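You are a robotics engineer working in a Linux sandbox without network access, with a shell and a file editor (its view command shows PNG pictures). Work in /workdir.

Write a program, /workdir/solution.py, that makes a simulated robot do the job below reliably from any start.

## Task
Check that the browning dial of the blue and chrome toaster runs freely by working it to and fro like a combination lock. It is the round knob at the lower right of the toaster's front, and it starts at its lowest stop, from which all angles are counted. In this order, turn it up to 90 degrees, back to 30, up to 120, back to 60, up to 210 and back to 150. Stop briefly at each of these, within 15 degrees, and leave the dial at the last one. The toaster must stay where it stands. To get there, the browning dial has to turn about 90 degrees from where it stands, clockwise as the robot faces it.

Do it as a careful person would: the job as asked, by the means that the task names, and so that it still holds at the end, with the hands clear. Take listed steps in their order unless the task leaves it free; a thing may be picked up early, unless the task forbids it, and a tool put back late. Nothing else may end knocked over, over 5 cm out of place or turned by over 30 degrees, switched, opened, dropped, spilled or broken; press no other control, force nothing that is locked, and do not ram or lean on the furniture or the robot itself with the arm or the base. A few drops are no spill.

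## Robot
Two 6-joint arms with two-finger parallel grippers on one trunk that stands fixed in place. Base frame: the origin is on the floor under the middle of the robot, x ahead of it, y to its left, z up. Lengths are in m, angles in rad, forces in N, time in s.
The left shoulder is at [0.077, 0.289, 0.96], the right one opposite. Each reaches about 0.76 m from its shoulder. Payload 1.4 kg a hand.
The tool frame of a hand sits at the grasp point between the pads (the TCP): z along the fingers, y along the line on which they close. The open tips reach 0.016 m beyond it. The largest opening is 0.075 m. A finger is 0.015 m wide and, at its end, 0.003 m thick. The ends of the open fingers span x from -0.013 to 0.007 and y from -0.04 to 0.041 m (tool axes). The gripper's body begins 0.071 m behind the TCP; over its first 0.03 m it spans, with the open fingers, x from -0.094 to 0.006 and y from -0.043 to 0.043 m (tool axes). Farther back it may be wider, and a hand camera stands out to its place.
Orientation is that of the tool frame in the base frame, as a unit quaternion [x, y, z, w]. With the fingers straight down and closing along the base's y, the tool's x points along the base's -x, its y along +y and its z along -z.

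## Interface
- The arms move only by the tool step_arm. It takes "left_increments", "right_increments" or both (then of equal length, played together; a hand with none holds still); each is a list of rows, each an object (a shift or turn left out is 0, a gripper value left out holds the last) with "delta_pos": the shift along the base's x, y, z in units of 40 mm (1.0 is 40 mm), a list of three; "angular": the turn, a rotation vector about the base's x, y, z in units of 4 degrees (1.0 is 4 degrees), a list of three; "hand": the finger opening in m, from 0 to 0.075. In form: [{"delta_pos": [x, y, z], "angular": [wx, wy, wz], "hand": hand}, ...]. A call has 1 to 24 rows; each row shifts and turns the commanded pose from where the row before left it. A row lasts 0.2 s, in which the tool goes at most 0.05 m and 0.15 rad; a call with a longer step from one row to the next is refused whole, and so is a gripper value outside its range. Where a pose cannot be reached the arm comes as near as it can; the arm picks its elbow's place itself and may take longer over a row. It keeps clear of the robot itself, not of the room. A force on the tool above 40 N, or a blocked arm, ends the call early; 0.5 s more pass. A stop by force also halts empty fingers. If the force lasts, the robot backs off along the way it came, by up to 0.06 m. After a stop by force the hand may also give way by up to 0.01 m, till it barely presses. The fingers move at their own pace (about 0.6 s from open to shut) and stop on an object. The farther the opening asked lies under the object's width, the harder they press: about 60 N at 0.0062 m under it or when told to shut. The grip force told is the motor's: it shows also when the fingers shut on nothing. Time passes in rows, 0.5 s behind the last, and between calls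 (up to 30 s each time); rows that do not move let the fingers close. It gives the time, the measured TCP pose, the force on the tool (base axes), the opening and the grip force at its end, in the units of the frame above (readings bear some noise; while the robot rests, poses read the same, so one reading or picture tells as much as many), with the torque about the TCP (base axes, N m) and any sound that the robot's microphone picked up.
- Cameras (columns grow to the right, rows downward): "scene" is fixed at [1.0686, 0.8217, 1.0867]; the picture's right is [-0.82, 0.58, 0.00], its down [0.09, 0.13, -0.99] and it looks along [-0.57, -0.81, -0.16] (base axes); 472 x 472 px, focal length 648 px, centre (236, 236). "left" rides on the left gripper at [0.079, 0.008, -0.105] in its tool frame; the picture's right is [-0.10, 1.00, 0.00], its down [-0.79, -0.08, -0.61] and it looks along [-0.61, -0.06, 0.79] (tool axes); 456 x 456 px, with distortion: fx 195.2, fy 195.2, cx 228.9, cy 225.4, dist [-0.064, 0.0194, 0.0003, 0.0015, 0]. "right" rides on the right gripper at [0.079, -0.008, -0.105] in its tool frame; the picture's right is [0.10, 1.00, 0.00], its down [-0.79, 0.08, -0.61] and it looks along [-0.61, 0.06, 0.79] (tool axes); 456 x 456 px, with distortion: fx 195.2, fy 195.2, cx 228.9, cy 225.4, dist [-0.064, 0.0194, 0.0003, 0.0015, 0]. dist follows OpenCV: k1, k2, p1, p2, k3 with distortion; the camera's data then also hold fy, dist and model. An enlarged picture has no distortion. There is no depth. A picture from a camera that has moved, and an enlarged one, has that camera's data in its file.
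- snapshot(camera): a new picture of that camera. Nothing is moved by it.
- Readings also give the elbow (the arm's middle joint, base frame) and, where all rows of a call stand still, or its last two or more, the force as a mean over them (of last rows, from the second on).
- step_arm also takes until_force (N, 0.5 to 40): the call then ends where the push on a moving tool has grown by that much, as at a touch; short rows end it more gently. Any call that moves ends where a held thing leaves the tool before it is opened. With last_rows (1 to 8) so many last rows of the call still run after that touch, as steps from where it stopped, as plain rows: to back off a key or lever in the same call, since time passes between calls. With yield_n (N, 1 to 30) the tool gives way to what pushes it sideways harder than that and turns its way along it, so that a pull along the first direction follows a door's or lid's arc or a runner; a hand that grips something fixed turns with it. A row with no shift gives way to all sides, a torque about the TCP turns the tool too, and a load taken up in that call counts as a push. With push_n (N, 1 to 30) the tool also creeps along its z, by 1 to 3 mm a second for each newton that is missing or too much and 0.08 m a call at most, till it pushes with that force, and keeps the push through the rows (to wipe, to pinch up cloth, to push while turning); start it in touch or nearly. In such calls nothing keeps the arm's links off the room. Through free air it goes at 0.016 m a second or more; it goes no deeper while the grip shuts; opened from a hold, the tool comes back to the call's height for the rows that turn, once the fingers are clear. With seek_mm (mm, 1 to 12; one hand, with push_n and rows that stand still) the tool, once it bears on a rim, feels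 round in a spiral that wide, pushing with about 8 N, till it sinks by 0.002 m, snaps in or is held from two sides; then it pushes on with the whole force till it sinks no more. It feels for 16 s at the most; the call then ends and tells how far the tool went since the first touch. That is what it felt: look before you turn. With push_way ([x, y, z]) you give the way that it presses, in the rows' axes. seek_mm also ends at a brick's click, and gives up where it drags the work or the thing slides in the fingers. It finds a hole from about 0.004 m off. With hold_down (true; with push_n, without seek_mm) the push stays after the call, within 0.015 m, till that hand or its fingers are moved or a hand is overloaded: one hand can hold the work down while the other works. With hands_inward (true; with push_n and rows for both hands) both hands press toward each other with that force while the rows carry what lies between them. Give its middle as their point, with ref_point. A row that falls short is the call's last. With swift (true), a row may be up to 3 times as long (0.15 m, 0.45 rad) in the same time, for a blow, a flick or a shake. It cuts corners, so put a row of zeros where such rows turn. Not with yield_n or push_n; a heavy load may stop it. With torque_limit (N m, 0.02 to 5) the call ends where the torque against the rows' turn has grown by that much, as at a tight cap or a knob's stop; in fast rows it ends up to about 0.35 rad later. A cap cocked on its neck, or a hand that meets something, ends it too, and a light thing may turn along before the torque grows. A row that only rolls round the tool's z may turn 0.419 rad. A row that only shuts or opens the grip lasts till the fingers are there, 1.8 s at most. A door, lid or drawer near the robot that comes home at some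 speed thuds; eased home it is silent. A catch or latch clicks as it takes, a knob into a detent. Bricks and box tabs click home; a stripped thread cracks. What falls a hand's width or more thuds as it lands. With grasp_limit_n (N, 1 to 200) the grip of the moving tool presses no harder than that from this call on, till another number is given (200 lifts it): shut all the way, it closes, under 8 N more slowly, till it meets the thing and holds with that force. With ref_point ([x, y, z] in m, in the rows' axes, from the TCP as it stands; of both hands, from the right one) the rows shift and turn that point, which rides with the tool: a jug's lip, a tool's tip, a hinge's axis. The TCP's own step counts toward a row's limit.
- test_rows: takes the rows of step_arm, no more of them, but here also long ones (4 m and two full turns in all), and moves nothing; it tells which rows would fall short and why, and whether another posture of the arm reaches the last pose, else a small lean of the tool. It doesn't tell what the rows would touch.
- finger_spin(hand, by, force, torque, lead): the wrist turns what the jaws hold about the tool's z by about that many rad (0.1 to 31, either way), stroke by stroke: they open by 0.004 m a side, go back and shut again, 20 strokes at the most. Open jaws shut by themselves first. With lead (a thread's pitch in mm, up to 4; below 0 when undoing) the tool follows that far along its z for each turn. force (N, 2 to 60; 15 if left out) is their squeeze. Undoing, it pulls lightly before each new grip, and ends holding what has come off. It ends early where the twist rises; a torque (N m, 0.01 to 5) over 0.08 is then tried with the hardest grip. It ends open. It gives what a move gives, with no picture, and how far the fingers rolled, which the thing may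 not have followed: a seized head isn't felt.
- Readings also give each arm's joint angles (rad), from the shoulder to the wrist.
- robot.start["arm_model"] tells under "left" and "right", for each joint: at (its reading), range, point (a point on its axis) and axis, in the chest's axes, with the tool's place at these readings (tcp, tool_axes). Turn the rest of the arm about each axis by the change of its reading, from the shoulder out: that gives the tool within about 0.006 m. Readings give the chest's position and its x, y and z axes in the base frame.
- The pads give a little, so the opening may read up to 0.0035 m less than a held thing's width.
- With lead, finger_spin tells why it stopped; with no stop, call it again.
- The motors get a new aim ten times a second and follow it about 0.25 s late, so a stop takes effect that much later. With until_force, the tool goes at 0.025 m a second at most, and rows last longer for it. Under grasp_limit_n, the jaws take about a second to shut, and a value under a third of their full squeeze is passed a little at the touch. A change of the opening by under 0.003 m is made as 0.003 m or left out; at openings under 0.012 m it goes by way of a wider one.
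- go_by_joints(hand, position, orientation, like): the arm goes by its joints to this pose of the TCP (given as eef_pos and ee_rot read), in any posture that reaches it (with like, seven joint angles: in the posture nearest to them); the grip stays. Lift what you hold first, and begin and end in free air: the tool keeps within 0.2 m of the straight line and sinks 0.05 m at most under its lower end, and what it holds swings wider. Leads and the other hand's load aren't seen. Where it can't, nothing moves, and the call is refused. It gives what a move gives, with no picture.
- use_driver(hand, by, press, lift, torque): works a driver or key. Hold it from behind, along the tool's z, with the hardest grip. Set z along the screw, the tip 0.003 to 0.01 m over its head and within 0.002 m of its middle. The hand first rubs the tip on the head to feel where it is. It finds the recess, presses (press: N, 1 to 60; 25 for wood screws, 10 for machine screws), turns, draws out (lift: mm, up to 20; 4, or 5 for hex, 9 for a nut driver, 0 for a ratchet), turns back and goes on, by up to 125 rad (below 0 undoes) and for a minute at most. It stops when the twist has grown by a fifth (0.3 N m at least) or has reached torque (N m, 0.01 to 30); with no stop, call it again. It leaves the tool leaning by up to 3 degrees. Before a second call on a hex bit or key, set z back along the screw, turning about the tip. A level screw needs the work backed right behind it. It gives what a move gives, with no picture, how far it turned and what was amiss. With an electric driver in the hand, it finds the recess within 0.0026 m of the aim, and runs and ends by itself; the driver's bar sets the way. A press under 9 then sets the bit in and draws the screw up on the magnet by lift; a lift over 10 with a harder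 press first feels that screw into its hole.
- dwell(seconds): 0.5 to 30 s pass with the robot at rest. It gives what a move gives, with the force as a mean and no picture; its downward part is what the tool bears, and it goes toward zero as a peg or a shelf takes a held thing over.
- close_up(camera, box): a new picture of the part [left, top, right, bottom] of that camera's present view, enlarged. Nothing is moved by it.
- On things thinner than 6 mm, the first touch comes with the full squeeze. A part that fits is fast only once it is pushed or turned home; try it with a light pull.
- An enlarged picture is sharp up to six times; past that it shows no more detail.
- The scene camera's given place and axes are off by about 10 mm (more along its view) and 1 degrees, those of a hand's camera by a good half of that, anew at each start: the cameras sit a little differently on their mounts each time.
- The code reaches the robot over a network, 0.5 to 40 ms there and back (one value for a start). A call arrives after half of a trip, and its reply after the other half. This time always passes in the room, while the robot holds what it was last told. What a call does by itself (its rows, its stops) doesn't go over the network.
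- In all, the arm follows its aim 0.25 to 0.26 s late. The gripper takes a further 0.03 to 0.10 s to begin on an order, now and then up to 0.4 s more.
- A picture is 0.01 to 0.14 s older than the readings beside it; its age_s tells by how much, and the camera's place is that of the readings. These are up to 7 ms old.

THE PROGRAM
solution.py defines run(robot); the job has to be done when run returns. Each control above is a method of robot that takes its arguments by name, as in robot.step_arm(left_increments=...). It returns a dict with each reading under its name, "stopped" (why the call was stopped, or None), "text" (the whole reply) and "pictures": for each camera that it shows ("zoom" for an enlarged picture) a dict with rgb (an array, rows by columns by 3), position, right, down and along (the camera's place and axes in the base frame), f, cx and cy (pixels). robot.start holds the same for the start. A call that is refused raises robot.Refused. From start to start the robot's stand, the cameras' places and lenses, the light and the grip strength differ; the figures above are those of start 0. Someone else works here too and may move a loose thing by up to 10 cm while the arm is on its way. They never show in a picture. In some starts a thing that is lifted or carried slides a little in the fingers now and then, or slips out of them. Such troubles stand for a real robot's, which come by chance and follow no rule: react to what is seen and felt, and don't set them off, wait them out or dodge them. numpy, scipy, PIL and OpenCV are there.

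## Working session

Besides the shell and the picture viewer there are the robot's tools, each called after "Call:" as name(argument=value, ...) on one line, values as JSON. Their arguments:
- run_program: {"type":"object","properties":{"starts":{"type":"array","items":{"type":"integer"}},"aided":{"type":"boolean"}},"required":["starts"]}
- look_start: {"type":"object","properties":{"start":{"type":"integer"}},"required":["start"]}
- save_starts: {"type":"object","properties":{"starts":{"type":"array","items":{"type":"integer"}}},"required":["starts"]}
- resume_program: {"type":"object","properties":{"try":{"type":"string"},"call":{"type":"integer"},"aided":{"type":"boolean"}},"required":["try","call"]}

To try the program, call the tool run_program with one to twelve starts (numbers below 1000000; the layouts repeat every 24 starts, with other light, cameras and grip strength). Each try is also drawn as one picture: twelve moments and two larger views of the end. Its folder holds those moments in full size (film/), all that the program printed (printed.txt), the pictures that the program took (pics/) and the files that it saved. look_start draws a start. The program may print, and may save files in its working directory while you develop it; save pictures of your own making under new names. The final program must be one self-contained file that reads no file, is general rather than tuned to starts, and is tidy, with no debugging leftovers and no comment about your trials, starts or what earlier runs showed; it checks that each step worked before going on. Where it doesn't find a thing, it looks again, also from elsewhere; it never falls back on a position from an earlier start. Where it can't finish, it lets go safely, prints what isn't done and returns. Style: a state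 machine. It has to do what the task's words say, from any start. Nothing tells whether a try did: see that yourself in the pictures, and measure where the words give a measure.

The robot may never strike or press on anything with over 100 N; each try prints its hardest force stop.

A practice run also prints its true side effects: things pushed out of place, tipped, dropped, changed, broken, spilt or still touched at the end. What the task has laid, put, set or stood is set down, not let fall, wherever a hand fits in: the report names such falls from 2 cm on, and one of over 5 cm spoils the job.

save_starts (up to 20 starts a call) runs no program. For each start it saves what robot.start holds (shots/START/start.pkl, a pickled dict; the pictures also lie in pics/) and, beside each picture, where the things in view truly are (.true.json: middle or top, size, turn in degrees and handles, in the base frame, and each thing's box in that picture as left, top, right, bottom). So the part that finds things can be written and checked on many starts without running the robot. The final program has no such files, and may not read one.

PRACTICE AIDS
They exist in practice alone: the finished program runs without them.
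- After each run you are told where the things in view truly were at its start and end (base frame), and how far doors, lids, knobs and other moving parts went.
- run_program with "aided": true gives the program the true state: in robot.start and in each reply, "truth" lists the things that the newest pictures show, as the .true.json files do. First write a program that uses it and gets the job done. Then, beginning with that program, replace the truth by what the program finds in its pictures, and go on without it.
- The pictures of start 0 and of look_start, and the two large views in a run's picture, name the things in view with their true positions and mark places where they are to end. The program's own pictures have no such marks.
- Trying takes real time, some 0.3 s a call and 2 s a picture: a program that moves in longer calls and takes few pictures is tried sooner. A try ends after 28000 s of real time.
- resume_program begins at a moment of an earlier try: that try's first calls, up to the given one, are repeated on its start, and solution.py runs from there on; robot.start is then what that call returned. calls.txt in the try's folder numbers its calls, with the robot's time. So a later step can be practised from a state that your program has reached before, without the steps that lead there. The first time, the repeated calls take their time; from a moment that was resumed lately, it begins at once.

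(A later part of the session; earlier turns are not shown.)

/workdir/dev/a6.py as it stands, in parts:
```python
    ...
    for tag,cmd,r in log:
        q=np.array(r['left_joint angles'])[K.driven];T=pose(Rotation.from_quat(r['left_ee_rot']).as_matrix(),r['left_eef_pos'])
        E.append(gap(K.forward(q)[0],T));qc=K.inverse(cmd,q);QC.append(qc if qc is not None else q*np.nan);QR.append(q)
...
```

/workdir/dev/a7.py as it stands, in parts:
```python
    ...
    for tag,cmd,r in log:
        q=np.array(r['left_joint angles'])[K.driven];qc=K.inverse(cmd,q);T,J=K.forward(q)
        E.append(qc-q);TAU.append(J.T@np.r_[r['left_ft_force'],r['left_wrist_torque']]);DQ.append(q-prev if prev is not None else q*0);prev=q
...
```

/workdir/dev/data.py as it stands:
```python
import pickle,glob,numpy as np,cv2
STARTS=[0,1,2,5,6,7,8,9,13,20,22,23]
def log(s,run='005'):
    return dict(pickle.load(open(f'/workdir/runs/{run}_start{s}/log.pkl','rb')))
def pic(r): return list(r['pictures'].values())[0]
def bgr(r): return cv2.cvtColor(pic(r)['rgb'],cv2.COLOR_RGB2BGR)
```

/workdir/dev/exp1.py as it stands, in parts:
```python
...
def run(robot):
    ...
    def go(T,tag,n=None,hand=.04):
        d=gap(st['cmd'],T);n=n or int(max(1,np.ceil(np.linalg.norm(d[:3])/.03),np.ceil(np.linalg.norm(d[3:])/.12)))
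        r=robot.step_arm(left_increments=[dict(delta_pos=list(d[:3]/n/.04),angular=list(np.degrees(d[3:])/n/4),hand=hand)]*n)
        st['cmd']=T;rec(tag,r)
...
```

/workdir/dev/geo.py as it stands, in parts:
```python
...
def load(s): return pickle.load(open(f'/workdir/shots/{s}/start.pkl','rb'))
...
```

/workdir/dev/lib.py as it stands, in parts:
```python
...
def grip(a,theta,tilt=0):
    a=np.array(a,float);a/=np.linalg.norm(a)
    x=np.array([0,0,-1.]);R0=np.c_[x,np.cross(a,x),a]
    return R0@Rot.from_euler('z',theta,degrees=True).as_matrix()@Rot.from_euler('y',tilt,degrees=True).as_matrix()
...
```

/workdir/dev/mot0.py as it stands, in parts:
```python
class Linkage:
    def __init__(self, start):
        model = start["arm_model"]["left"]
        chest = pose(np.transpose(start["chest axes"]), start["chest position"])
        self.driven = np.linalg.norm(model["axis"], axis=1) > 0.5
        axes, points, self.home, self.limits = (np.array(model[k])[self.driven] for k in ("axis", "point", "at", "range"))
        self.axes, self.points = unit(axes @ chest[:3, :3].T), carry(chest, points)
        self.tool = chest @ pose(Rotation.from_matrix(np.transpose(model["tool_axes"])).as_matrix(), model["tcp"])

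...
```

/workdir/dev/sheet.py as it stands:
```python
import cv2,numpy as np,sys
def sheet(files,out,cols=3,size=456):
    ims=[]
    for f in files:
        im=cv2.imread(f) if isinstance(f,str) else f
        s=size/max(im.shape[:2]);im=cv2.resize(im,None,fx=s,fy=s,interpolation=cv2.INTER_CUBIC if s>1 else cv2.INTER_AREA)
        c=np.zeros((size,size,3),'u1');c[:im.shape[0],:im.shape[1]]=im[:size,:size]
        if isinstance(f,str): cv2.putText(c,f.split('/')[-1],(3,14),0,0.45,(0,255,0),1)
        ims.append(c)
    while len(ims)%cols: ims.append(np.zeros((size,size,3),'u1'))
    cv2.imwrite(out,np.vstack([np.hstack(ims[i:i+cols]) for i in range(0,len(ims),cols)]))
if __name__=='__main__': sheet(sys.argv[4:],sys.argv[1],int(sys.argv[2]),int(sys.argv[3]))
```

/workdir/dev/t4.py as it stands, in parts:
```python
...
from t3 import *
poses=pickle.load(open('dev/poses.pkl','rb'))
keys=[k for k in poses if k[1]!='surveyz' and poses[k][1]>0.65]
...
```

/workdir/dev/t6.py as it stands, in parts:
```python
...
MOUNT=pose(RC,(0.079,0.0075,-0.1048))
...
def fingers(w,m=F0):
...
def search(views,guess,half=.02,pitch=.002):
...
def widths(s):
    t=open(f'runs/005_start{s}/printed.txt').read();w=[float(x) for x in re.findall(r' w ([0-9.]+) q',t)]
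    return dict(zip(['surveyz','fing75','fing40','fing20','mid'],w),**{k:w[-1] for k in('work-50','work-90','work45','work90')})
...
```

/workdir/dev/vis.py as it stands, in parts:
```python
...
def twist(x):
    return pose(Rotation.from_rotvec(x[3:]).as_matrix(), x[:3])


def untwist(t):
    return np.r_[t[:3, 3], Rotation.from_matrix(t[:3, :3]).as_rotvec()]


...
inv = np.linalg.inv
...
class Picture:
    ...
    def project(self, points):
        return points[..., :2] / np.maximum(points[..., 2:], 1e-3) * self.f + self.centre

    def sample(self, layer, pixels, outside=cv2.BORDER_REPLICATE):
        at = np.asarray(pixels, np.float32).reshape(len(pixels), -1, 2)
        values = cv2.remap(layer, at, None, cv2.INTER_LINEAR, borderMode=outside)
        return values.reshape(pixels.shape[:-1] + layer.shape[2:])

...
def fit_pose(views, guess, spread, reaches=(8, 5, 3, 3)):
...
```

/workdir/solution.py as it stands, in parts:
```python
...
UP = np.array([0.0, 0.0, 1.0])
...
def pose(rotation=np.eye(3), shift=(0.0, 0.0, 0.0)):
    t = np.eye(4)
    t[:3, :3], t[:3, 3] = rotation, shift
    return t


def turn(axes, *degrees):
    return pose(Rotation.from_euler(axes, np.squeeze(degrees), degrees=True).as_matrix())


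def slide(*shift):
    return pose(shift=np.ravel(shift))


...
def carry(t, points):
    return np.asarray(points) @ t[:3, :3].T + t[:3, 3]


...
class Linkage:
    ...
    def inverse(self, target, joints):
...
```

```bash
cd /workdir; cat > dev/t7.py <<'E'
import sys;sys.path.insert(0,'dev')
from t6 import *
m,X=pickle.load(open('dev/fing.pkl','rb'));m[0]=.005
G=np.array([0,0,.009])
for K in (('fing75',),('fing40',),('surveyz',),('surveyz','mid'),('surveyz','mid','work-50'),('work-50','work-90')):
  print(K);o=[]
  for s in STARTS:
    l=log(s);w=widths(s);v=[(Picture(pic(l[k])),fingers(w[k],m)) for k in K]
    T,sc=search(v,inv(MOUNT),pitch=.0025);T,sup,sd=fit_pose(v,T,np.array([.004]*3+[.008]*3),(6,4,3,3))
    d=untwist(inv(twist(X[s])@inv(MOUNT))@T);o.append(f'{s}:{sup:.2f}/{np.linalg.norm(d[:3])*1000:.1f}mm/{np.degrees(np.linalg.norm(d[3:])):.1f}')
  print('  ',' '.join(o))
from sheet import sheet
ims=[]
for s in (0,6,23):
    ims.append(cv2.imread(f'shots/{s}/pics/000_left.png'));ims+=[bgr(log(s)[k]) for k in('survey','surveyz')]
sheet(ims,'dev/a.png',3,330)
E
python dev/t7.py
```

```text
('fing75',)
   0:0.98/0.4mm/0.6 1:0.93/0.3mm/0.1 2:0.98/0.3mm/0.2 5:0.89/0.2mm/0.1 6:0.98/0.3mm/0.4 7:0.93/0.1mm/0.2 8:0.96/0.3mm/0.2 9:1.00/0.2mm/0.2 13:0.92/0.3mm/0.3 20:0.91/0.1mm/0.2 22:0.97/0.3mm/0.1 23:0.91/0.3mm/0.2
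('fing40',)
   0:0.92/0.9mm/0.5 1:0.91/0.5mm/0.0 2:0.87/0.2mm/0.1 5:0.88/0.2mm/0.1 6:0.90/0.7mm/0.3 7:0.85/0.2mm/0.3 8:0.92/0.6mm/0.3 9:0.92/0.2mm/0.2 13:0.91/0.2mm/0.1 20:0.90/0.4mm/0.2 22:0.89/0.5mm/0.1 23:0.92/0.2mm/0.1
('surveyz',)
   0:0.58/0.8mm/0.7 1:0.81/0.3mm/0.1 2:0.72/0.7mm/0.2 5:0.43/11.3mm/0.5 6:0.76/0.3mm/0.6 7:0.88/0.1mm/0.2 8:0.74/0.2mm/0.3 9:0.28/22.5mm/0.3 13:0.76/0.6mm/0.5 20:0.28/15.0mm/0.6 22:0.57/0.3mm/0.2 23:0.44/19.2mm/0.4
('surveyz', 'mid')
   0:0.44/6.4mm/1.0 1:0.84/0.4mm/0.1 2:0.79/0.7mm/0.2 5:0.73/0.3mm/0.1 6:0.71/0.3mm/0.5 7:0.85/0.2mm/0.2 8:0.78/0.3mm/0.1 9:0.59/0.4mm/0.3 13:0.79/0.4mm/0.4 20:0.69/0.3mm/0.2 22:0.68/0.3mm/0.1 23:0.40/6.5mm/0.7
('surveyz', 'mid', 'work-50')
   0:0.67/0.4mm/0.4 1:0.80/0.3mm/0.1 2:0.77/0.7mm/0.1 5:0.80/0.3mm/0.1 6:0.75/0.2mm/0.2 7:0.86/0.1mm/0.1 8:0.80/0.2mm/0.1 9:0.73/0.1mm/0.1 13:0.83/0.2mm/0.2 20:0.76/0.2mm/0.2 22:0.72/0.1mm/0.1 23:0.83/0.4mm/0.2
('work-50', 'work-90')
   0:0.84/1.5mm/0.6 1:0.84/0.5mm/0.0 2:0.78/0.4mm/0.1 5:0.85/0.1mm/0.1 6:0.86/1.3mm/0.4 7:0.84/0.5mm/0.3 8:0.81/0.7mm/0.2 9:0.90/0.4mm/0.1 13:0.86/0.5mm/0.1 20:0.85/0.2mm/0.3 22:0.90/1.3mm/0.3 23:0.87/0.5mm/0.1
```

View /workdir/dev/a.png

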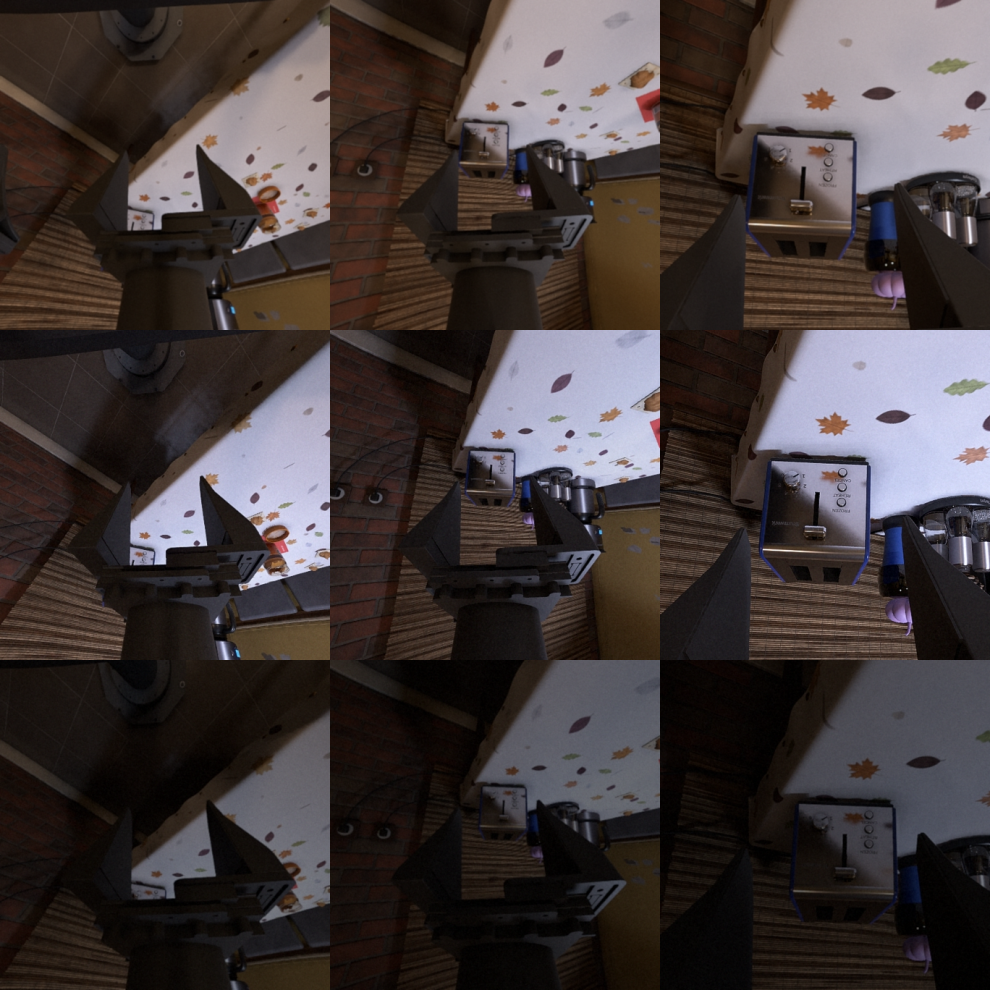

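```bash
cd /workdir; cat > dev/t8.py <<'E'
import sys;sys.path.insert(0,'/workdir/runs/006_start0')
from solution import *
import pickle,time
np.set_printoptions(precision=2,suppress=True,linewidth=170)
d=pickle.load(open('/workdir/shots/0/start.pkl','rb'));K=Linkage(d)
a=np.array([.9397,-.342,0]);Rw=np.c_[np.cross(a,UP),UP,-a]
FACE=pose(np.array([[0,-1,0],[-1,0,0],[0,0,-1.]]))
def att(th,al,ep,w=.0113): return slide(0,0,w)@FACE@turn('z',th)@turn('y',al)@turn('x',ep)@slide(.002,0,-.011)
HULL=np.array([(x,y,z) for x in(.006,-.094) for y in(-.046,.046) for z in(-.071,-.101)]+[(.006,y,-.056) for y in(-.046,.046)])
CAM=np.array([.082,.008,-.11])
def clear(T): return min(carry(T,HULL)[:,1].min(),carry(T,CAM)[1]-.021)+.049
for c in ((0.690,-0.044,0.809),(0.725,-0.009,0.809),(0.7605,0.0265,0.809)):
  W=pose(Rw,np.array(c)+a*.0075);print(c)
  for al in (5,10,15,20,25,30):
    line=f'al {al}:'
    for ep in (-12,-8,-4,0,4,8,12):
        ok=[];q0=np.array([.4,1.1,1.4,-.7,1.5,0])
        for th in range(-110,111,5):
            T=att(th,al,ep)
            if clear(T)<.010: ok.append(0);continue
            q0[5]=-np.radians(th)
            q=K.inverse(W@T,q0);q2=K.inverse(W@slide(0,0,-.015)@T,q0)
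            ok.append(q is not None and q2 is not None and (q>K.limits[:,0]+.1).all() and (q<K.limits[:,1]-.1).all())
        runs=[];st=None
        for th,o in zip(range(-110,116,5),ok+[0]):
            if o and st is None: st=th
            if not o and st is not None: runs.append((st,th-5));st=None
        b=max(runs,key=lambda r:r[1]-r[0]) if runs else (0,0);line+=f' | {ep}: {b[0]:4d}..{b[1]:4d}'
    print(line)
E
python dev/t8.py
```

```text
(0.69, -0.044, 0.809)
al 5: | -12:  -95.. -65 | -8:  -90.. -70 | -4:    0..   0 | 0:    0..   0 | 4:   65..  65 | 8:   60..  90 | 12:   55..  95
al 10: | -12:  -95.. -60 | -8:  -90.. -70 | -4:  -75.. -75 | 0:    0..   0 | 4:   60..  75 | 8:   55..  90 | 12:   50..  95
al 15: | -12:  -95.. -55 | -8:  -90.. -60 | -4:  -80.. -70 | 0:   60..  65 | 4:   55..  80 | 8:   50..  90 | 12:   40..  95
al 20: | -12:  -95.. -40 | -8:  -90.. -50 | -4:  -80.. -65 | 0:   55..  60 | 4:   45..  65 | 8:   35..  65 | 12:   30..  65
al 25: | -12:  -95.. -20 | -8:  -90.. -30 | -4:  -80.. -45 | 0:  -75.. -65 | 4:   25..  35 | 8:   20..  40 | 12:   15..  40
al 30: | -12:  -95.. -30 | -8:  -90.. -15 | -4:  -85..  -5 | 0:  -75..   0 | 4:  -20..   5 | 8:  -10..  10 | 12:   -5..  10
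(0.725, -0.009, 0.809)
al 5: | -12:  -95.. -65 | -8:  -90.. -70 | -4:    0..   0 | 0:    0..   0 | 4:   65..  65 | 8:   60..  90 | 12:   55..  95
al 10: | -12:  -95.. -60 | -8:  -90.. -70 | -4:  -75.. -75 | 0:    0..   0 | 4:   60..  75 | 8:   55..  90 | 12:   50..  95
al 15: | -12:  -95.. -55 | -8:  -90.. -60 | -4:  -80.. -70 | 0:   60..  65 | 4:   55..  70 | 8:   50..  75 | 12:   40..  75
al 20: | -12:  -95.. -40 | -8:  -90.. -50 | -4:  -80.. -65 | 0:    0..   0 | 4:   45..  45 | 8:   35..  45 | 12:   30..  45
al 25: | -12:  -60.. -50 | -8:  -70.. -30 | -4:  -70.. -45 | 0:  -65.. -65 | 4:    0..   0 | 8:    0..   0 | 12:    0..   0
al 30: | -12:    0..   0 | -8:    0..   0 | -4:    0..   0 | 0:    0..   0 | 4:    0..   0 | 8:    0..   0 | 12:    0..   0
(0.7605, 0.0265, 0.809)
al 5: | -12:  -95.. -65 | -8:  -90.. -70 | -4:    0..   0 | 0:    0..   0 | 4:   65..  65 | 8:   60..  85 | 12:   55..  90
al 10: | -12:  -75.. -60 | -8:  -75.. -70 | -4:    0..   0 | 0:    0..   0 | 4:   60..  60 | 8:   55..  65 | 12:   50..  60
al 15: | -12:    0..   0 | -8:    0..   0 | -4:    0..   0 | 0:    0..   0 | 4:    0..   0 | 8:    0..   0 | 12:    0..   0
al 20: | -12:    0..   0 | -8:    0..   0 | -4:    0..   0 | 0:    0..   0 | 4:    0..   0 | 8:    0..   0 | 12:    0..   0
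al 25: | -12:    0..   0 | -8:    0..   0 | -4:    0..   0 | 0:    0..   0 | 4:    0..   0 | 8:    0..   0 | 12:    0..   0
al 30: | -12:    0..   0 | -8:    0..   0 | -4:    0..   0 | 0:    0..   0 | 4:    0..   0 | 8:    0..   0 | 12:    0..   0
```

```bash
cd /workdir; cat > dev/t9.py <<'E'
import sys;sys.path.insert(0,'dev')
from data import *
from vis import *
from sheet import sheet
out=pickle.load(open('dev/poses.pkl','rb'));ims=[]
u,w=np.meshgrid(np.arange(-.2,.15,.001),np.arange(-.05,.3,.001))
for s in STARTS:
    l=log(s);P=Picture(pic(l['surveyz']));T=out[s,'surveyz'][0]
    px=P.project(carry(T,np.stack([u,0*u-.049,w],-1)))
    im=P.sample(bgr(l['surveyz']),px,cv2.BORDER_CONSTANT)
    for th in range(-90,91,15): cv2.circle(im,(int(200-82*np.sin(np.radians(th))),int(50+132)),2,(0,255,0),-1)
    cv2.circle(im,(200,50),3,(0,0,255),-1);cv2.putText(im,str(s),(5,340),0,.6,(0,255,255));ims.append(im)
sheet(ims,'dev/a.png',4,350)
E
python dev/t9.py
```

```text
(no output)
```

View /workdir/dev/a.png

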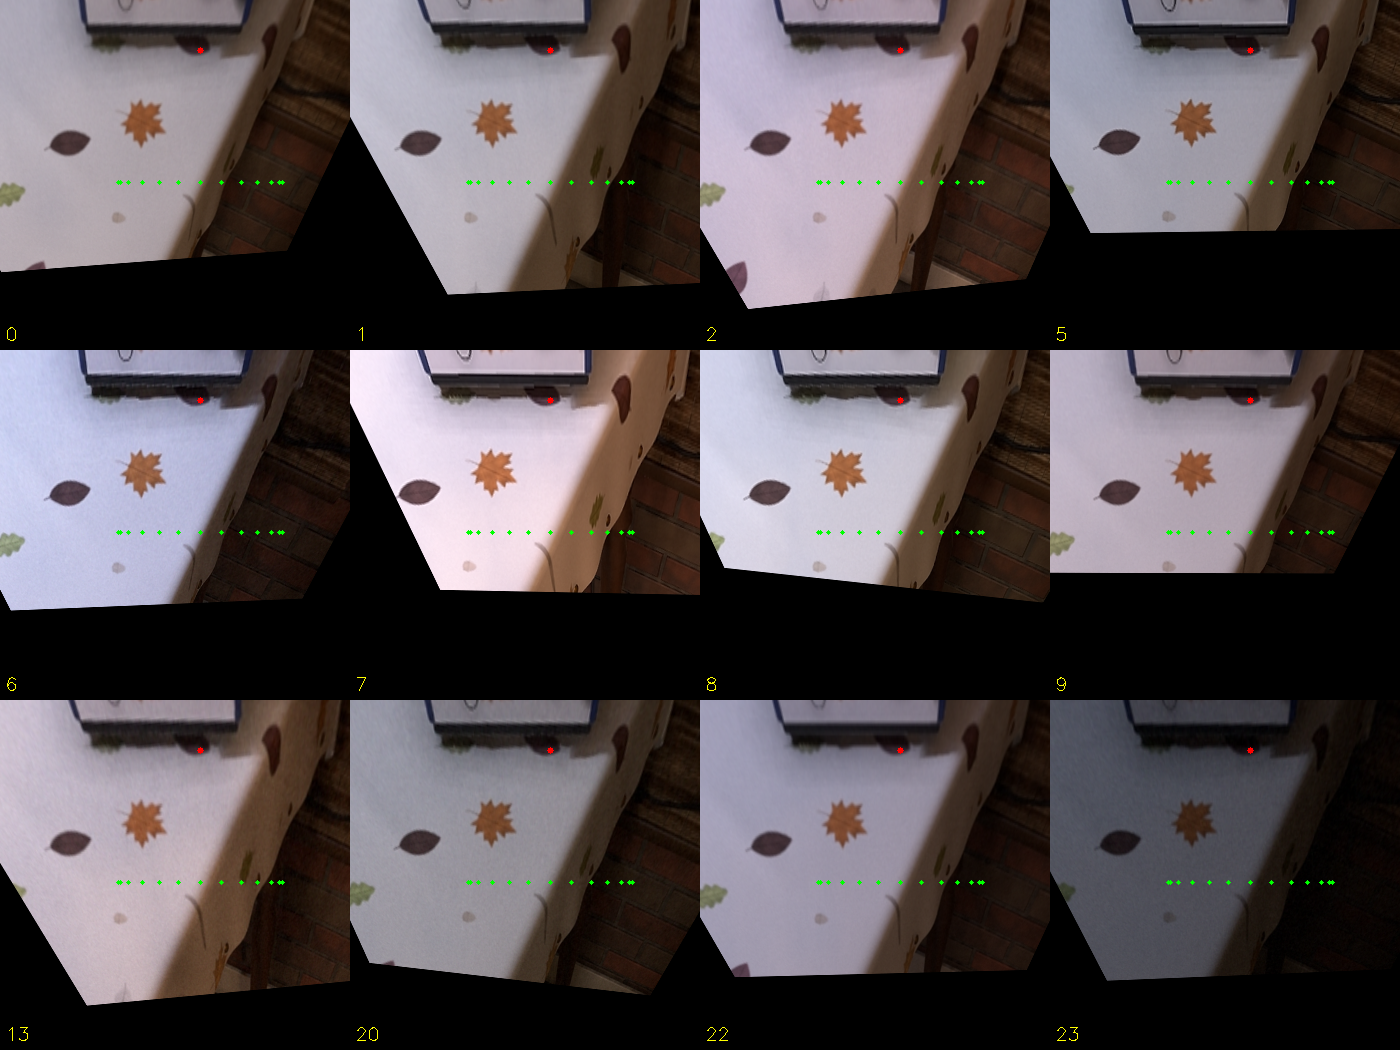

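```bash
cd /workdir; cat > dev/main.py <<'E'
"""Works the toaster's browning dial to and fro with the left hand, like a combination lock.

The hand camera finds the toaster's front panel by its outline and steers the fingers onto the
knob. The dial is turned in short strokes, and its pointer is read after each of them.

Poses are 4 x 4 matrices, lengths are in m, and dial angles and rolls are in degrees, clockwise.
The panel's frame lies where the dial's axis meets the panel: x right, y up, z toward the robot.
"""
import itertools

import cv2
import numpy as np
from numpy.linalg import inv, norm
from scipy.spatial.transform import Rotation

# The job
STOPS = (90, 30, 120, 60, 210, 150)
TOLERANCE = 15
NEAR_ENOUGH = 5
PAUSE = 1.5

# The toaster, in the panel's frame
PANEL_MIDDLE = -0.038
TABLE_LEVEL = -0.049
KNOB_WIDTH = 0.0245
KNOB_MIDDLE = 0.0113
KNOB_FACE = 0.0143
POINTER_AT_ZERO = -125

# The hand, in the tool's frame
PAD = np.array([-0.002, 0.0, 0.011])
FINGERTIPS = np.array([0.0, 0.0, 0.016])
HAND_CORNERS = np.array(list(itertools.product((0.006, -0.094), (-0.046, 0.046), (-0.071, -0.101)))
                        + [(0.006, -0.046, -0.056), (0.006, 0.046, -0.056)])
CAMERA_RADIUS = 0.024
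JOINT_FRICTION = np.radians([0.18, 0.95, 0.42, 0.35, 0.3, 0.32])
WIDE_OPEN, OPEN = 0.075, 0.04
GRIP_FORCE = 10
STAND_OFF = 0.018
VIEW, WIDE_VIEW = [98, 60, 358, 320], [48, 0, 408, 360]

UP = np.array([0.0, 0.0, 1.0])
DARK, BLUE = 0, 1


class Trouble(Exception):
    """A step did not work."""


# ---------------------------------------------------------------------------------- geometry

def unit(vectors):
    return vectors / norm(vectors, axis=-1, keepdims=True)


def pose(rotation=np.eye(3), shift=(0.0, 0.0, 0.0)):
    place = np.eye(4)
    place[:3, :3], place[:3, 3] = rotation, shift
    return place


def turn(axis, degrees):
    return pose(Rotation.from_euler(axis, degrees, degrees=True).as_matrix())


def slide(x, y, z):
    return pose(shift=(x, y, z))


def twist(six):
    return pose(Rotation.from_rotvec(six[3:]).as_matrix(), six[:3])


def carry(place, points):
    return np.asarray(points) @ place[:3, :3].T + place[:3, 3]


def gap(start, end):
    """The shift and the rotation vector that lead from one pose to another."""
    return np.r_[end[:3, 3] - start[:3, 3], Rotation.from_matrix(end[:3, :3] @ start[:3, :3].T).as_rotvec()]


def upright(origin, normal):
    """A frame with its z along the normal and its y upward."""
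    z = unit(np.asarray(normal, float))
    x = unit(np.cross(UP, z))
    return pose(np.c_[x, np.cross(z, x), z], origin)


def tool_pose(reply):
    return pose(Rotation.from_quat(reply["left_ee_rot"]).as_matrix(), reply["left_eef_pos"])


def camera_pose(picture):
    axes = Rotation.from_matrix(np.c_[picture["right"], picture["down"], picture["along"]])
    return pose(axes.as_matrix(), picture["position"])


# ------------------------------------------------------------------------------------ vision

class Edges:
    """Short pieces of an outline: middle, direction, the way to the marked side and its tint."""

    def __init__(self):
        self.points, self.along, self.inward = np.empty((3, 0, 3))
        self.tint = np.empty(0, int)

    def add(self, points, along, inward, tint):
        self.points = np.r_[self.points, points]
        self.along = np.r_[self.along, np.broadcast_to(along, points.shape)]
        self.inward = np.r_[self.inward, np.broadcast_to(inward, points.shape)]
        self.tint = np.r_[self.tint, np.full(len(points), tint)]

    def line(self, start, end, inward, count, tint=DARK):
        points = np.linspace(start, end, count + 2)[1:-1]
        self.add(points, unit(np.subtract(end, start)), inward, tint)

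    def ring(self, middle, radius, count):
        angles = np.linspace(0, 2 * np.pi, count, endpoint=False)
        outward = np.c_[np.cos(angles), np.sin(angles), np.zeros(count)]
        self.add(middle + radius * outward, np.cross(UP, outward), -outward, DARK)


def panel_edges():
    """The toaster's front: two blue trims, the lever's slot, the plinth and three buttons."""
    edges, mid = Edges(), PANEL_MIDDLE
    for side in (-1, 1):
        edges.line((mid + side * 0.0717, -0.032, 0), (mid + side * 0.0714, 0.093, 0), (side, 0, 0), 41, BLUE)
        edges.line((mid + side * 0.00344, 0.0135, 0), (mid + side * 0.00344, 0.067, 0), (-side, 0, 0), 17)
    edges.line((mid - 0.003, 0.0132, 0), (mid + 0.003, 0.0132, 0), (0, 1, 0), 3)
    edges.line((mid - 0.071, -0.0341, -0.0007), (mid + 0.071, -0.0341, -0.0007), (0, -1, 0), 46)
    for height in (-0.0195, 0.0045, 0.0285):
        edges.ring((-0.0739, height, 0.0002), 0.00723, 14)
    return edges


def finger_section(width, side, level):
    """Corners of a finger's cross-section (0 tip, 1 kink, 2 shoulder, 3 root): two inner, two outer."""
    z, far, thick = ((0.016, -0.0065, 0.0029), (-0.0111, -0.0258, 0.0075),
                     (-0.04, -0.0465, 0.0195), (-0.071, -0.0686, 0.03))[level]
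    return np.array([(x, side * (width / 2 + y), z) for y in (0, thick) for x in (0.006, far)])


def finger_edges(width):
    """The outline of both fingers as the hand camera sees it."""
    edges = Edges()
    for side in (-1, 1):
        tip, kink, shoulder = (finger_section(width, side, level) for level in range(3))
        edges.line(tip[0], tip[1], (0, side, 0), 6)
        edges.line(tip[1], (kink[1] + shoulder[1]) / 2, (0, side, 0), 16)
        edges.line(tip[2], kink[2], (0, -side, 0), 10)
        edges.line(kink[2], shoulder[2], (0, -side, 0), 12)
    return edges


PANEL = panel_edges()


class Picture:
    """An undistorted picture. Points and poses handed to it are in the camera's frame."""

    def __init__(self, data):
        self.focal, self.centre = data["f"], np.array([data["cx"], data["cy"]])
        rgb = cv2.GaussianBlur(np.asarray(data["rgb"], np.float32), (0, 0), 0.8)
        self.grey = rgb.mean(axis=2)
        self.light = self.grey + 0.15 * self.grey.mean() + 2
        self.layers = np.dstack([-self.grey, rgb[..., 2] - 0.7 * (rgb[..., 0] + rgb[..., 1]), self.light])
        self.clear = np.ones(self.grey.shape, np.uint8)

    def project(self, points):
        return points[..., :2] / np.maximum(points[..., 2:], 1e-3) * self.focal + self.centre

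    @staticmethod
    def sample(layer, pixels, outside=cv2.BORDER_REPLICATE):
        at = np.asarray(pixels, np.float32).reshape(len(pixels), -1, 2)
        values = cv2.remap(layer, at, None, cv2.INTER_LINEAR, borderMode=outside)
        return values.reshape(pixels.shape[:-1] + layer.shape[2:])

    def shows(self, pixels):
        return self.sample(self.clear, pixels, cv2.BORDER_CONSTANT) > 0

    def mask_hand(self, tool, width):
        """Leaves out what the gripper hides."""
        parts = [np.r_[finger_section(width, side, level), finger_section(width, side, level + 1)]
                 for side in (-1, 1) for level in range(3)]
        for part in parts + [HAND_CORNERS[:8]]:
            pixels = self.project(carry(tool, part)).astype(np.int32)
            cv2.fillConvexPoly(self.clear, cv2.convexHull(pixels), 0)
        self.clear = cv2.erode(self.clear, np.ones((7, 7), np.uint8))

    def trace(self, edges, place):
        """Where the edges lie in the picture: pixel, step along and normal toward the marked side."""
        at = self.project(carry(place, edges.points))
        along, inward = (self.project(carry(place, edges.points + 0.001 * way)) - at
                         for way in (edges.along, edges.inward))
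        normal = unit(along[:, ::-1] * [1, -1])
        return at, along, normal * np.sign(np.sum(normal * inward, axis=1, keepdims=True))

    def find_edges(self, edges, place, reach):
        """The best step in tint within reach (pixels) of each edge: pixel, normal, strength, visible."""
        at, along, normal = self.trace(edges, place)
        steps, rows = np.arange(-reach - 1, reach + 2), np.arange(len(at))
        grid = (at[:, None, None] + normal[:, None, None] * steps[:, None, None]
                + along[:, None, None] * np.linspace(-1, 1, 5)[:, None])
        values = self.sample(self.layers, grid).mean(axis=2)
        slope = np.gradient(values[rows, :, edges.tint], axis=1) / values[..., 2].mean(axis=1, keepdims=True)
        peak = 1 + np.argmax(slope[:, 1:-1] * np.exp(-0.5 * (steps[1:-1] / reach) ** 2), axis=1)
        before, top, after = (slope[rows, peak + k] for k in (-1, 0, 1))
        offset = steps[peak] + np.clip(0.5 * (after - before) / np.maximum(2 * top - before - after, 1e-6), -1, 1)
        return at + normal * offset[:, None], normal, np.clip(top / 0.1, 0, 1), self.shows(at)


def fit_pose(pictures, edges, guess, shift_doubt, turn_doubt):
    """Lays the edges onto the pictures. Gives the share of them that is found, and their pose."""
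    prior = np.repeat([shift_doubt, turn_doubt], 3) ** -2.0
    change = np.zeros(6)
    for reach in (8, 5, 3, 3):
        found = [picture.find_edges(edges, guess @ twist(change), reach) for picture in pictures]
        pixels, normals, strength, visible = (np.concatenate(column) for column in zip(*found))

        def misses(six):
            points = carry(guess @ twist(six), edges.points)
            return np.sum((np.concatenate([p.project(points) for p in pictures]) - pixels) * normals, axis=1)

        for _ in range(5):
            miss = misses(change)
            jacobian = np.column_stack([(misses(change + step) - miss) / 1e-5 for step in 1e-5 * np.eye(6)])
            weighted = jacobian.T * visible * strength / (1 + (4 * miss / reach) ** 2) ** 2
            change = change - np.linalg.solve(weighted @ jacobian + np.diag(prior), weighted @ miss + prior * change)
    support = np.sum(visible * strength * (np.abs(misses(change)) < 1.0)) / max(visible.sum(), 0.5 * len(visible))
    return support, guess @ twist(change)


def find_fingers(pictures, width, guess):
    """The tool's true pose before the camera, and how well the pictures bear it out."""
    edges, steps = finger_edges(width), np.arange(-0.02, 0.0201, 0.002)
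    shifts = np.array(list(itertools.product(steps, repeat=3)))
    scores = np.zeros(len(shifts))
    for picture in pictures:
        normal = picture.trace(edges, guess)[2]
        pixels = picture.project(carry(guess, edges.points) + shifts[:, None])
        smooth = cv2.GaussianBlur(picture.light, (0, 0), 1.5)
        outside, inside = (picture.sample(smooth, pixels + step * normal) for step in (-3.5, 3.5))
        scores += np.tanh(3 * (outside - inside) / (outside + inside)).mean(axis=1)
    return fit_pose(pictures, edges, slide(*shifts[np.argmax(scores)]) @ guess, 0.004, 0.008)


def match_panel(picture, plane, span, cell):
    """Slides the panel's outline over a plane, up to span each way. Gives the best score and pose."""
    low = PANEL.points[:, :2].min(axis=0)
    cells = np.round((PANEL.points[:, :2] - low) / cell).astype(int)
    votes = np.c_[PANEL.inward[:, :2] * (PANEL.tint == DARK)[:, None], PANEL.inward[:, 0] * (PANEL.tint == BLUE)]
    stencil = np.zeros((*(cells.max(axis=0) + 1)[::-1], 3), np.float32)
    np.add.at(stencil, (cells[:, 1], cells[:, 0]), votes / len(cells))

    margin = round(span / cell)
    left, bottom = low - margin * cell
    lens = np.array([[picture.focal, 0, picture.centre[0]], [0, picture.focal, picture.centre[1]], [0, 0, 1]])
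    warp = lens @ plane[:3, [0, 1, 3]] @ np.array([[cell, 0, left], [0, cell, bottom], [0, 0, 1]])
    size = (stencil.shape[1] + 2 * margin, stencil.shape[0] + 2 * margin)
    flat = cv2.warpPerspective(np.dstack([picture.layers, picture.clear]), warp, size,
                               flags=cv2.INTER_LINEAR | cv2.WARP_INVERSE_MAP)
    dark, blue, light, clear = cv2.split(cv2.GaussianBlur(flat, (0, 0), 1.0))
    gain = (clear > 0.95) / (1.2 * light + 1e-3)
    slopes = [cv2.Sobel(layer, -1, dx, 1 - dx) * gain for layer, dx in ((dark, 1), (dark, 0), (blue, 1))]
    scores = cv2.matchTemplate(np.tanh(np.dstack(slopes)).astype(np.float32), stencil, cv2.TM_CCORR)
    _, score, _, (column, row) = cv2.minMaxLoc(scores)
    return score, plane @ slide((column - margin) * cell, (row - margin) * cell, 0)


def best_matches(hits, count):
    return [place for _, place in sorted(hits, key=lambda hit: -hit[0])[:count]]


def find_panel_near(picture, guess, doubt):
    """The panel's pose within about doubt (m) of the guess, and how well the picture bears it out."""
    depths = np.arange(-2, 3) * 0.04 * norm(guess[:3, 3])
    hits = [match_panel(picture, guess @ slide(0, 0, depth) @ turn("z", roll), doubt, 0.0015)
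            for depth in depths for roll in (-4, 0, 4)]
    fits = [fit_pose([picture], PANEL, place, 0.01, 0.08) for place in best_matches(hits, 4) + [guess]]
    return max(fits, key=lambda fit: fit[0])


def find_panel_anywhere(picture, camera):
    """Looks for an upright panel that roughly faces the camera, whose pose in the room is given."""
    ray = camera[:3, :3] @ unit(np.r_[(np.array(picture.grey.shape) / 2 - picture.centre) / picture.focal, 1])
    hits = []
    for distance, yaw, roll in itertools.product(np.geomspace(0.28, 0.75, 15), range(-45, 46, 15), (-3, 3)):
        plane = upright(camera[:3, 3] + distance * ray, ray * [-1, -1, 0]) @ turn("y", yaw) @ turn("z", roll)
        hits.append(match_panel(picture, inv(camera) @ plane, 0.6 * distance, 0.0025))
    return max((find_panel_near(picture, place, 0.015) for place in best_matches(hits, 4)), key=lambda fit: fit[0])


def read_pointer(picture, panel):
    """How well the dark bar on the knob's face fits each dial angle from 0 to 359."""
    bearing = np.radians(np.arange(360) + POINTER_AT_ZERO)
    outward = np.c_[np.sin(bearing), np.cos(bearing), np.zeros(360)][:, None, None]
    across = np.cross(UP, outward)
    points = (KNOB_FACE * UP + outward * np.linspace(0.0042, 0.0105, 10)[:, None, None]
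              + across * np.arange(-7, 8)[:, None] * 0.0004)
    strip = picture.sample(picture.light, picture.project(carry(panel, points)))
    scores = []
    for middle in range(5, 10):
        bar = strip[..., middle - 1:middle + 2].mean(axis=2)
        sides = np.minimum(strip[..., middle - 5], strip[..., middle + 5])
        scores.append(np.tanh(4 * (sides - bar) / (sides + bar)).mean(axis=1))
    return np.max(scores, axis=0)


class FreeAir:
    """Maps where the table has ended: broad areas much darker than the top before the toaster."""
    CELL, CORNER, SHAPE = 0.004, np.array([-0.2, -0.04]), (90, 100)

    def __init__(self, picture, panel):
        z, x = np.indices(self.SHAPE) * self.CELL + self.CORNER[::-1, None, None]
        pixels = picture.project(carry(panel, np.dstack([x, np.full_like(x, TABLE_LEVEL), z])))
        grey, seen = picture.sample(picture.grey, pixels), picture.shows(pixels)
        top = np.median(grey[(np.abs(x - PANEL_MIDDLE) < 0.06) & (z > 0.005) & (z < 0.04)])
        drop = np.pad(seen & (grey < 0.6 * top), 1).astype(np.uint8)
        self.room = cv2.distanceTransform(drop, cv2.DIST_L2, 5)[1:-1, 1:-1] * self.CELL

    def around(self, point):
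        """How far a point lies beyond the table's edge."""
        column, row = np.round((point[[0, 2]] - self.CORNER) / self.CELL).astype(int)
        return self.room[row, column] if 0 <= row < self.SHAPE[0] and 0 <= column < self.SHAPE[1] else 0.0


# --------------------------------------------------------------------------------------- arm

class Linkage:
    """The left arm's kinematics."""

    def __init__(self, start):
        model = start["arm_model"]["left"]
        chest = pose(np.transpose(start["chest axes"]), start["chest position"])
        self.driven = norm(model["axis"], axis=1) > 0.5
        axes, points, self.home, self.limits = (np.array(model[key])[self.driven]
                                                for key in ("axis", "point", "at", "range"))
        self.axes, self.points = unit(axes @ chest[:3, :3].T), carry(chest, points)
        self.tool = chest @ pose(Rotation.from_matrix(np.transpose(model["tool_axes"])).as_matrix(), model["tcp"])

    def forward(self, joints):
        """The tool's pose and its Jacobian."""
        rotations = Rotation.from_rotvec(self.axes * (joints - self.home)[:, None]).as_matrix()
        place, axes, points = np.eye(4), [], []
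        for rotation, axis, point in zip(rotations, self.axes, self.points):
            axes.append(place[:3, :3] @ axis)
            points.append(carry(place, point))
            place = place @ pose(rotation, point - rotation @ point)
        place = place @ self.tool
        return place, np.c_[np.cross(axes, place[:3, 3] - points), axes].T

    def inverse(self, target, joints, margin=0.0):
        """The joint angles near the given ones that reach the target, or None."""
        for _ in range(30):
            joints = np.clip(joints, self.limits[:, 0] + margin, self.limits[:, 1] - margin)
            place, jacobian = self.forward(joints)
            miss = gap(place, target)
            if np.abs(miss).max() < 1e-5:
                return joints
            step = np.linalg.solve(jacobian.T @ jacobian + 1e-6 * np.eye(6), jacobian.T @ miss)
            joints = joints + step / max(1.0, np.abs(step).max() / 0.3)
        return None


class Arm:
    """Moves the left arm. Each joint is aimed beyond its goal by what friction and sag hold it back."""

    def __init__(self, robot):
        self.robot, self.linkage = robot, Linkage(robot.start)
        self.note(robot.start)
        self.aim = self.place
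        self.sag, self.way = np.zeros(6), np.zeros(6)

    def note(self, reply):
        self.place, self.width = tool_pose(reply), reply["left_width"]
        read = np.array(reply["left_joint angles"])[self.linkage.driven]
        steady = self.linkage.inverse(self.place, read)
        self.joints = read if steady is None else steady

    def send(self, rows, **options):
        reply = self.robot.step_arm(left_increments=rows, **options)
        self.note(reply)
        if reply["stopped"]:
            self.aim, self.way = self.place, np.zeros(6)
            raise Trouble(f"the arm was stopped ({reply['stopped']})")

    def follow(self, places, free=True):
        """Goes through closely spaced poses. In free air it also learns how far the joints sag."""
        goals = [self.joints]
        for place in places:
            goals.append(self.linkage.inverse(place, goals[-1], margin=0.03))
            if goals[-1] is None:
                raise Trouble("the way is out of the arm's reach")
        rows, passed = [], self.joints
        for goal in goals[1:]:
            moving = np.abs(goal - passed) > 0.001
            self.way = np.where(moving, np.sign(goal - passed), self.way)
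            passed = np.where(moving, goal, passed)
            aim = self.linkage.forward(goal + self.sag + self.way * JOINT_FRICTION)[0]
            step, self.aim = gap(self.aim, aim), aim
            parts = int(max(norm(step[:3]) / 0.045, norm(step[3:]) / 0.14)) + 1
            rows += parts * [{"delta_pos": (step[:3] / parts / 0.04).tolist(),
                              "angular": (np.degrees(step[3:]) / parts / 4).tolist()}]
        for first in range(0, len(rows), 24):
            self.send(rows[first:first + 24])
        if free:
            self.sag += 0.5 * np.clip(goals[-1] - self.joints, -0.02, 0.02)

    def move(self, target, pace=0.02):
        """Goes straight to a pose, by pace (m) a row."""
        step = gap(self.place, target)
        count = int(max(norm(step[:3]) / pace, norm(step[3:]) / 0.09)) + 1
        self.follow([pose(Rotation.from_rotvec(share * step[3:]).as_matrix() @ self.place[:3, :3],
                          self.place[:3, 3] + share * step[:3]) for share in np.linspace(0, 1, count + 1)[1:]])

    def set_fingers(self, width):
        self.send([{"hand": width}], grasp_limit_n=GRIP_FORCE)

    def wait(self, seconds):
        self.note(self.robot.dwell(seconds=seconds))


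class Sweep:
    """A way to hold the knob: the hand's tilt and skew, and the rolls at which it fits in."""

    def __init__(self, tilt, skew):
        self.attitude = turn("y", tilt) @ turn("x", skew) @ slide(*-PAD)
        self.rolls = []

    def hold(self, roll, back=0.0):
        """The tool's pose in the panel's frame. At roll 0 the hand camera hangs below the fingers."""
        return slide(0, 0, KNOB_MIDDLE + back) @ turn("x", 180) @ turn("z", 90 + roll) @ self.attitude

    def roll_of(self, tool):
        rest = inv(self.hold(0) @ inv(self.attitude)) @ tool @ inv(self.attitude)
        return np.degrees(np.arctan2(rest[1, 0] - rest[0, 1], rest[0, 0] + rest[1, 1]))

    def clears_table(self, roll, camera, free_air):
        for back in (0.0, STAND_OFF):
            tool = self.hold(roll, back)
            lens = carry(tool, camera)
            camera_free = lens[1] - CAMERA_RADIUS > TABLE_LEVEL + 0.01 or free_air.around(lens) > CAMERA_RADIUS + 0.02
            if not camera_free or carry(tool, HAND_CORNERS)[:, 1].min() < TABLE_LEVEL + 0.01:
                return False
        return True


def plan_sweep(arm, panel, camera, free_air):
    """The least slanted hold that allows a good stroke, clear of the table and well within reach."""
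    best = None
    for skew, tilt in itertools.product((0, -4, 4, -8, 8, -12, 12), (10, 5, 15, 20)):
        sweep = Sweep(tilt, skew)

        def fits(roll):
            return sweep.clears_table(roll, camera, free_air) and arm.linkage.inverse(
                panel @ sweep.hold(roll, -0.012), arm.joints, margin=0.12) is not None

        runs = [list(run) for good, run in itertools.groupby(range(-105, 106, 5), fits) if good]
        sweep.rolls = max(runs, key=len, default=[])
        if best is None or len(sweep.rolls) > len(best.rolls):
            best = sweep
        if len(best.rolls) > 9:
            break
    if len(best.rolls) < 4:
        raise Trouble("the hand has no room to turn the dial")
    return best
E
cat > dev/t10.py <<'E'
import sys;sys.path.insert(0,'dev')
from main import *
from data import *
import time,pickle,lib
np.set_printoptions(precision=3,suppress=True,linewidth=170)
a=np.array([.9397,-.342,0]);Rw=np.c_[np.cross(a,UP),UP,-a]
print(np.abs(Rw@Sweep(10,-8).hold(-50)[:3,:3]-lib.grip(a,-50,10)@lib.rx(-8)).max(),Sweep(10,-8).roll_of(Sweep(10,-8).hold(-50)))
for s in STARTS:
    l=log(s);st=pickle.load(open(f'shots/{s}/start.pkl','rb'));mount=inv(tool_pose(st))@camera_pose(st['pictures']['left'])
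    sup,tool=find_fingers([Picture(pic(l['fing75']))],.075,inv(mount))
    P=Picture(pic(l['surveyz']));P.mask_hand(inv(mount),.075);C=camera_pose(pic(l['surveyz']));t=time.time()
    s2,T=find_panel_anywhere(P,C);t=time.time()-t;W=C@T
    fa=FreeAir(P,T)
    class A: linkage=Linkage(st);joints=np.array([.4,.6,1.6,0,1.6,0])
    t2=time.time();sw=plan_sweep(A,pose(Rw,l['truth']+a*.0075),inv(tool)[:3,3],fa);t2=time.time()-t2
    line=f'{s} fing {sup:.2f} panel {s2:.2f} {t:.1f}s err {(W[:3,3]-l["truth"]-a*.0075)*1000} sweep {Rotation.from_matrix(sw.attitude[:3,:3]).as_euler("YXZ",degrees=True)[:2]} {sw.rolls[0]}..{sw.rolls[-1]} {t2:.1f}s'
    for k,w in (('mid',.075),('work-50',.04),('work-90',.04),('work45',.04),('work90',.04)):
        P=Picture(pic(l[k]));P.mask_hand(tool,w);s3,T=find_panel_near(P,inv(camera_pose(pic(l[k])))@pose(Rw,l['truth']+a*.0075),.05)
        sc=read_pointer(P,T);b=np.argmax(sc);line+=f' | {s3:.2f} {(b+180)%360-180} {sc[b]:.2f}/{np.roll(sc,-b)[25:-25].max():.2f}'
    print(line)
E
python dev/t10.py
```

```text
4.058827429709311e-08 -49.999999999999986
0 fing 0.97 panel 0.94 11.9s err [  6.923 -13.306   7.848] sweep [15.  8.] 45..90 1.0s | 1.00 5 0.80/0.06 | 0.91 1 0.89/0.10 | 0.91 0 0.87/0.12 | 0.88 -3 0.83/0.22 | 0.98 0 0.80/0.06
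1 fing 0.88 panel 0.97 11.5s err [ 5.747 -0.04  13.462] sweep [10. -8.] -90..-40 1.2s | 1.00 -2 0.90/0.10 | 0.88 1 0.93/0.02 | 0.95 -136 0.32/0.06 | 0.86 -1 0.94/0.04 | 1.00 0 0.92/0.06
2 fing 0.95 panel 0.96 7.1s err [  6.295 -22.666  22.715] sweep [10. -8.] -90..-45 0.4s | 1.00 2 0.91/0.04 | 0.85 18 0.93/0.39 | 0.90 30 0.85/0.16 | 0.72 30 0.61/0.06 | 0.92 28 0.84/0.08
5 fing 0.85 panel 0.99 6.7s err [ -7.599   7.987 -11.26 ] sweep [ 20. -12.] -95..-50 0.9s | 1.00 -1 0.93/0.06 | 0.90 -1 0.97/0.02 | 0.96 0 0.96/0.01 | 0.97 0 0.96/0.03 | 0.96 0 0.95/0.04
6 fing 0.97 panel 0.99 6.2s err [12.27   4.989  0.864] sweep [ 20. -12.] -95..-50 0.8s | 1.00 2 0.88/0.13 | 0.94 -2 0.93/0.11 | 0.93 -2 0.94/0.04 | 0.90 -4 0.87/0.16 | 0.97 1 0.89/0.06
7 fing 0.93 panel 0.98 6.0s err [-12.359  23.849 -24.663] sweep [  5. -12.] -95..-50 1.6s | 1.00 1 0.95/0.07 | 0.93 -2 0.97/0.03 | 0.97 -2 0.96/0.00 | 0.54 -14 0.17/0.13 | 0.92 -2 0.97/0.02
8 fing 0.92 panel 0.99 5.9s err [ -0.726  14.249 -31.059] sweep [20. -8.] -90..-45 0.5s | 1.00 -1 0.91/0.07 | 0.90 -2 0.96/0.03 | 0.97 -4 0.95/0.01 | 0.89 2 0.94/0.04 | 0.97 1 0.96/-0.01
9 fing 0.98 panel 0.99 6.4s err [-16.999  -0.546  -8.446] sweep [15.  8.] 45..90 0.5s | 1.00 1 0.92/0.11 | 0.93 0 0.96/0.05 | 0.93 -7 0.59/0.26 | 0.97 1 0.92/0.05 | 0.98 -2 0.90/0.18
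13 fing 0.91 panel 0.93 6.4s err [ -2.602 -23.154  -5.058] sweep [ 5. -8.] -90..-45 0.8s | 1.00 -1 0.86/0.04 | 0.91 1 0.92/0.01 | 0.97 -2 0.83/0.02 | 0.89 -2 0.93/0.04 | 1.00 -2 0.90/0.02
20 fing 0.91 panel 0.99 5.9s err [ 2.851 -5.51  16.741] sweep [10. -8.] -90..-45 0.4s | 1.00 -1 0.87/0.04 | 0.89 1 0.92/0.05 | 0.96 139 0.09/0.06 | 0.97 2 0.92/0.07 | 0.95 -2 0.95/0.04
22 fing 0.95 panel 0.96 6.3s err [  1.778 -14.303   2.584] sweep [10. -8.] -90..-40 0.4s | 1.00 -1 0.83/0.03 | 0.90 0 0.92/0.03 | 0.92 -5 0.21/0.03 | 0.94 -2 0.91/0.12 | 0.98 -2 0.86/0.11
23 fing 0.90 panel 0.97 6.2s err [ 2.185  2.51  15.245] sweep [ 5. -8.] -90..-45 0.4s | 1.00 -1 0.89/0.11 | 0.90 1 0.96/0.08 | 0.90 -2 0.92/0.24 | 0.86 -2 0.93/0.12 | 0.97 1 0.90/0.08
```

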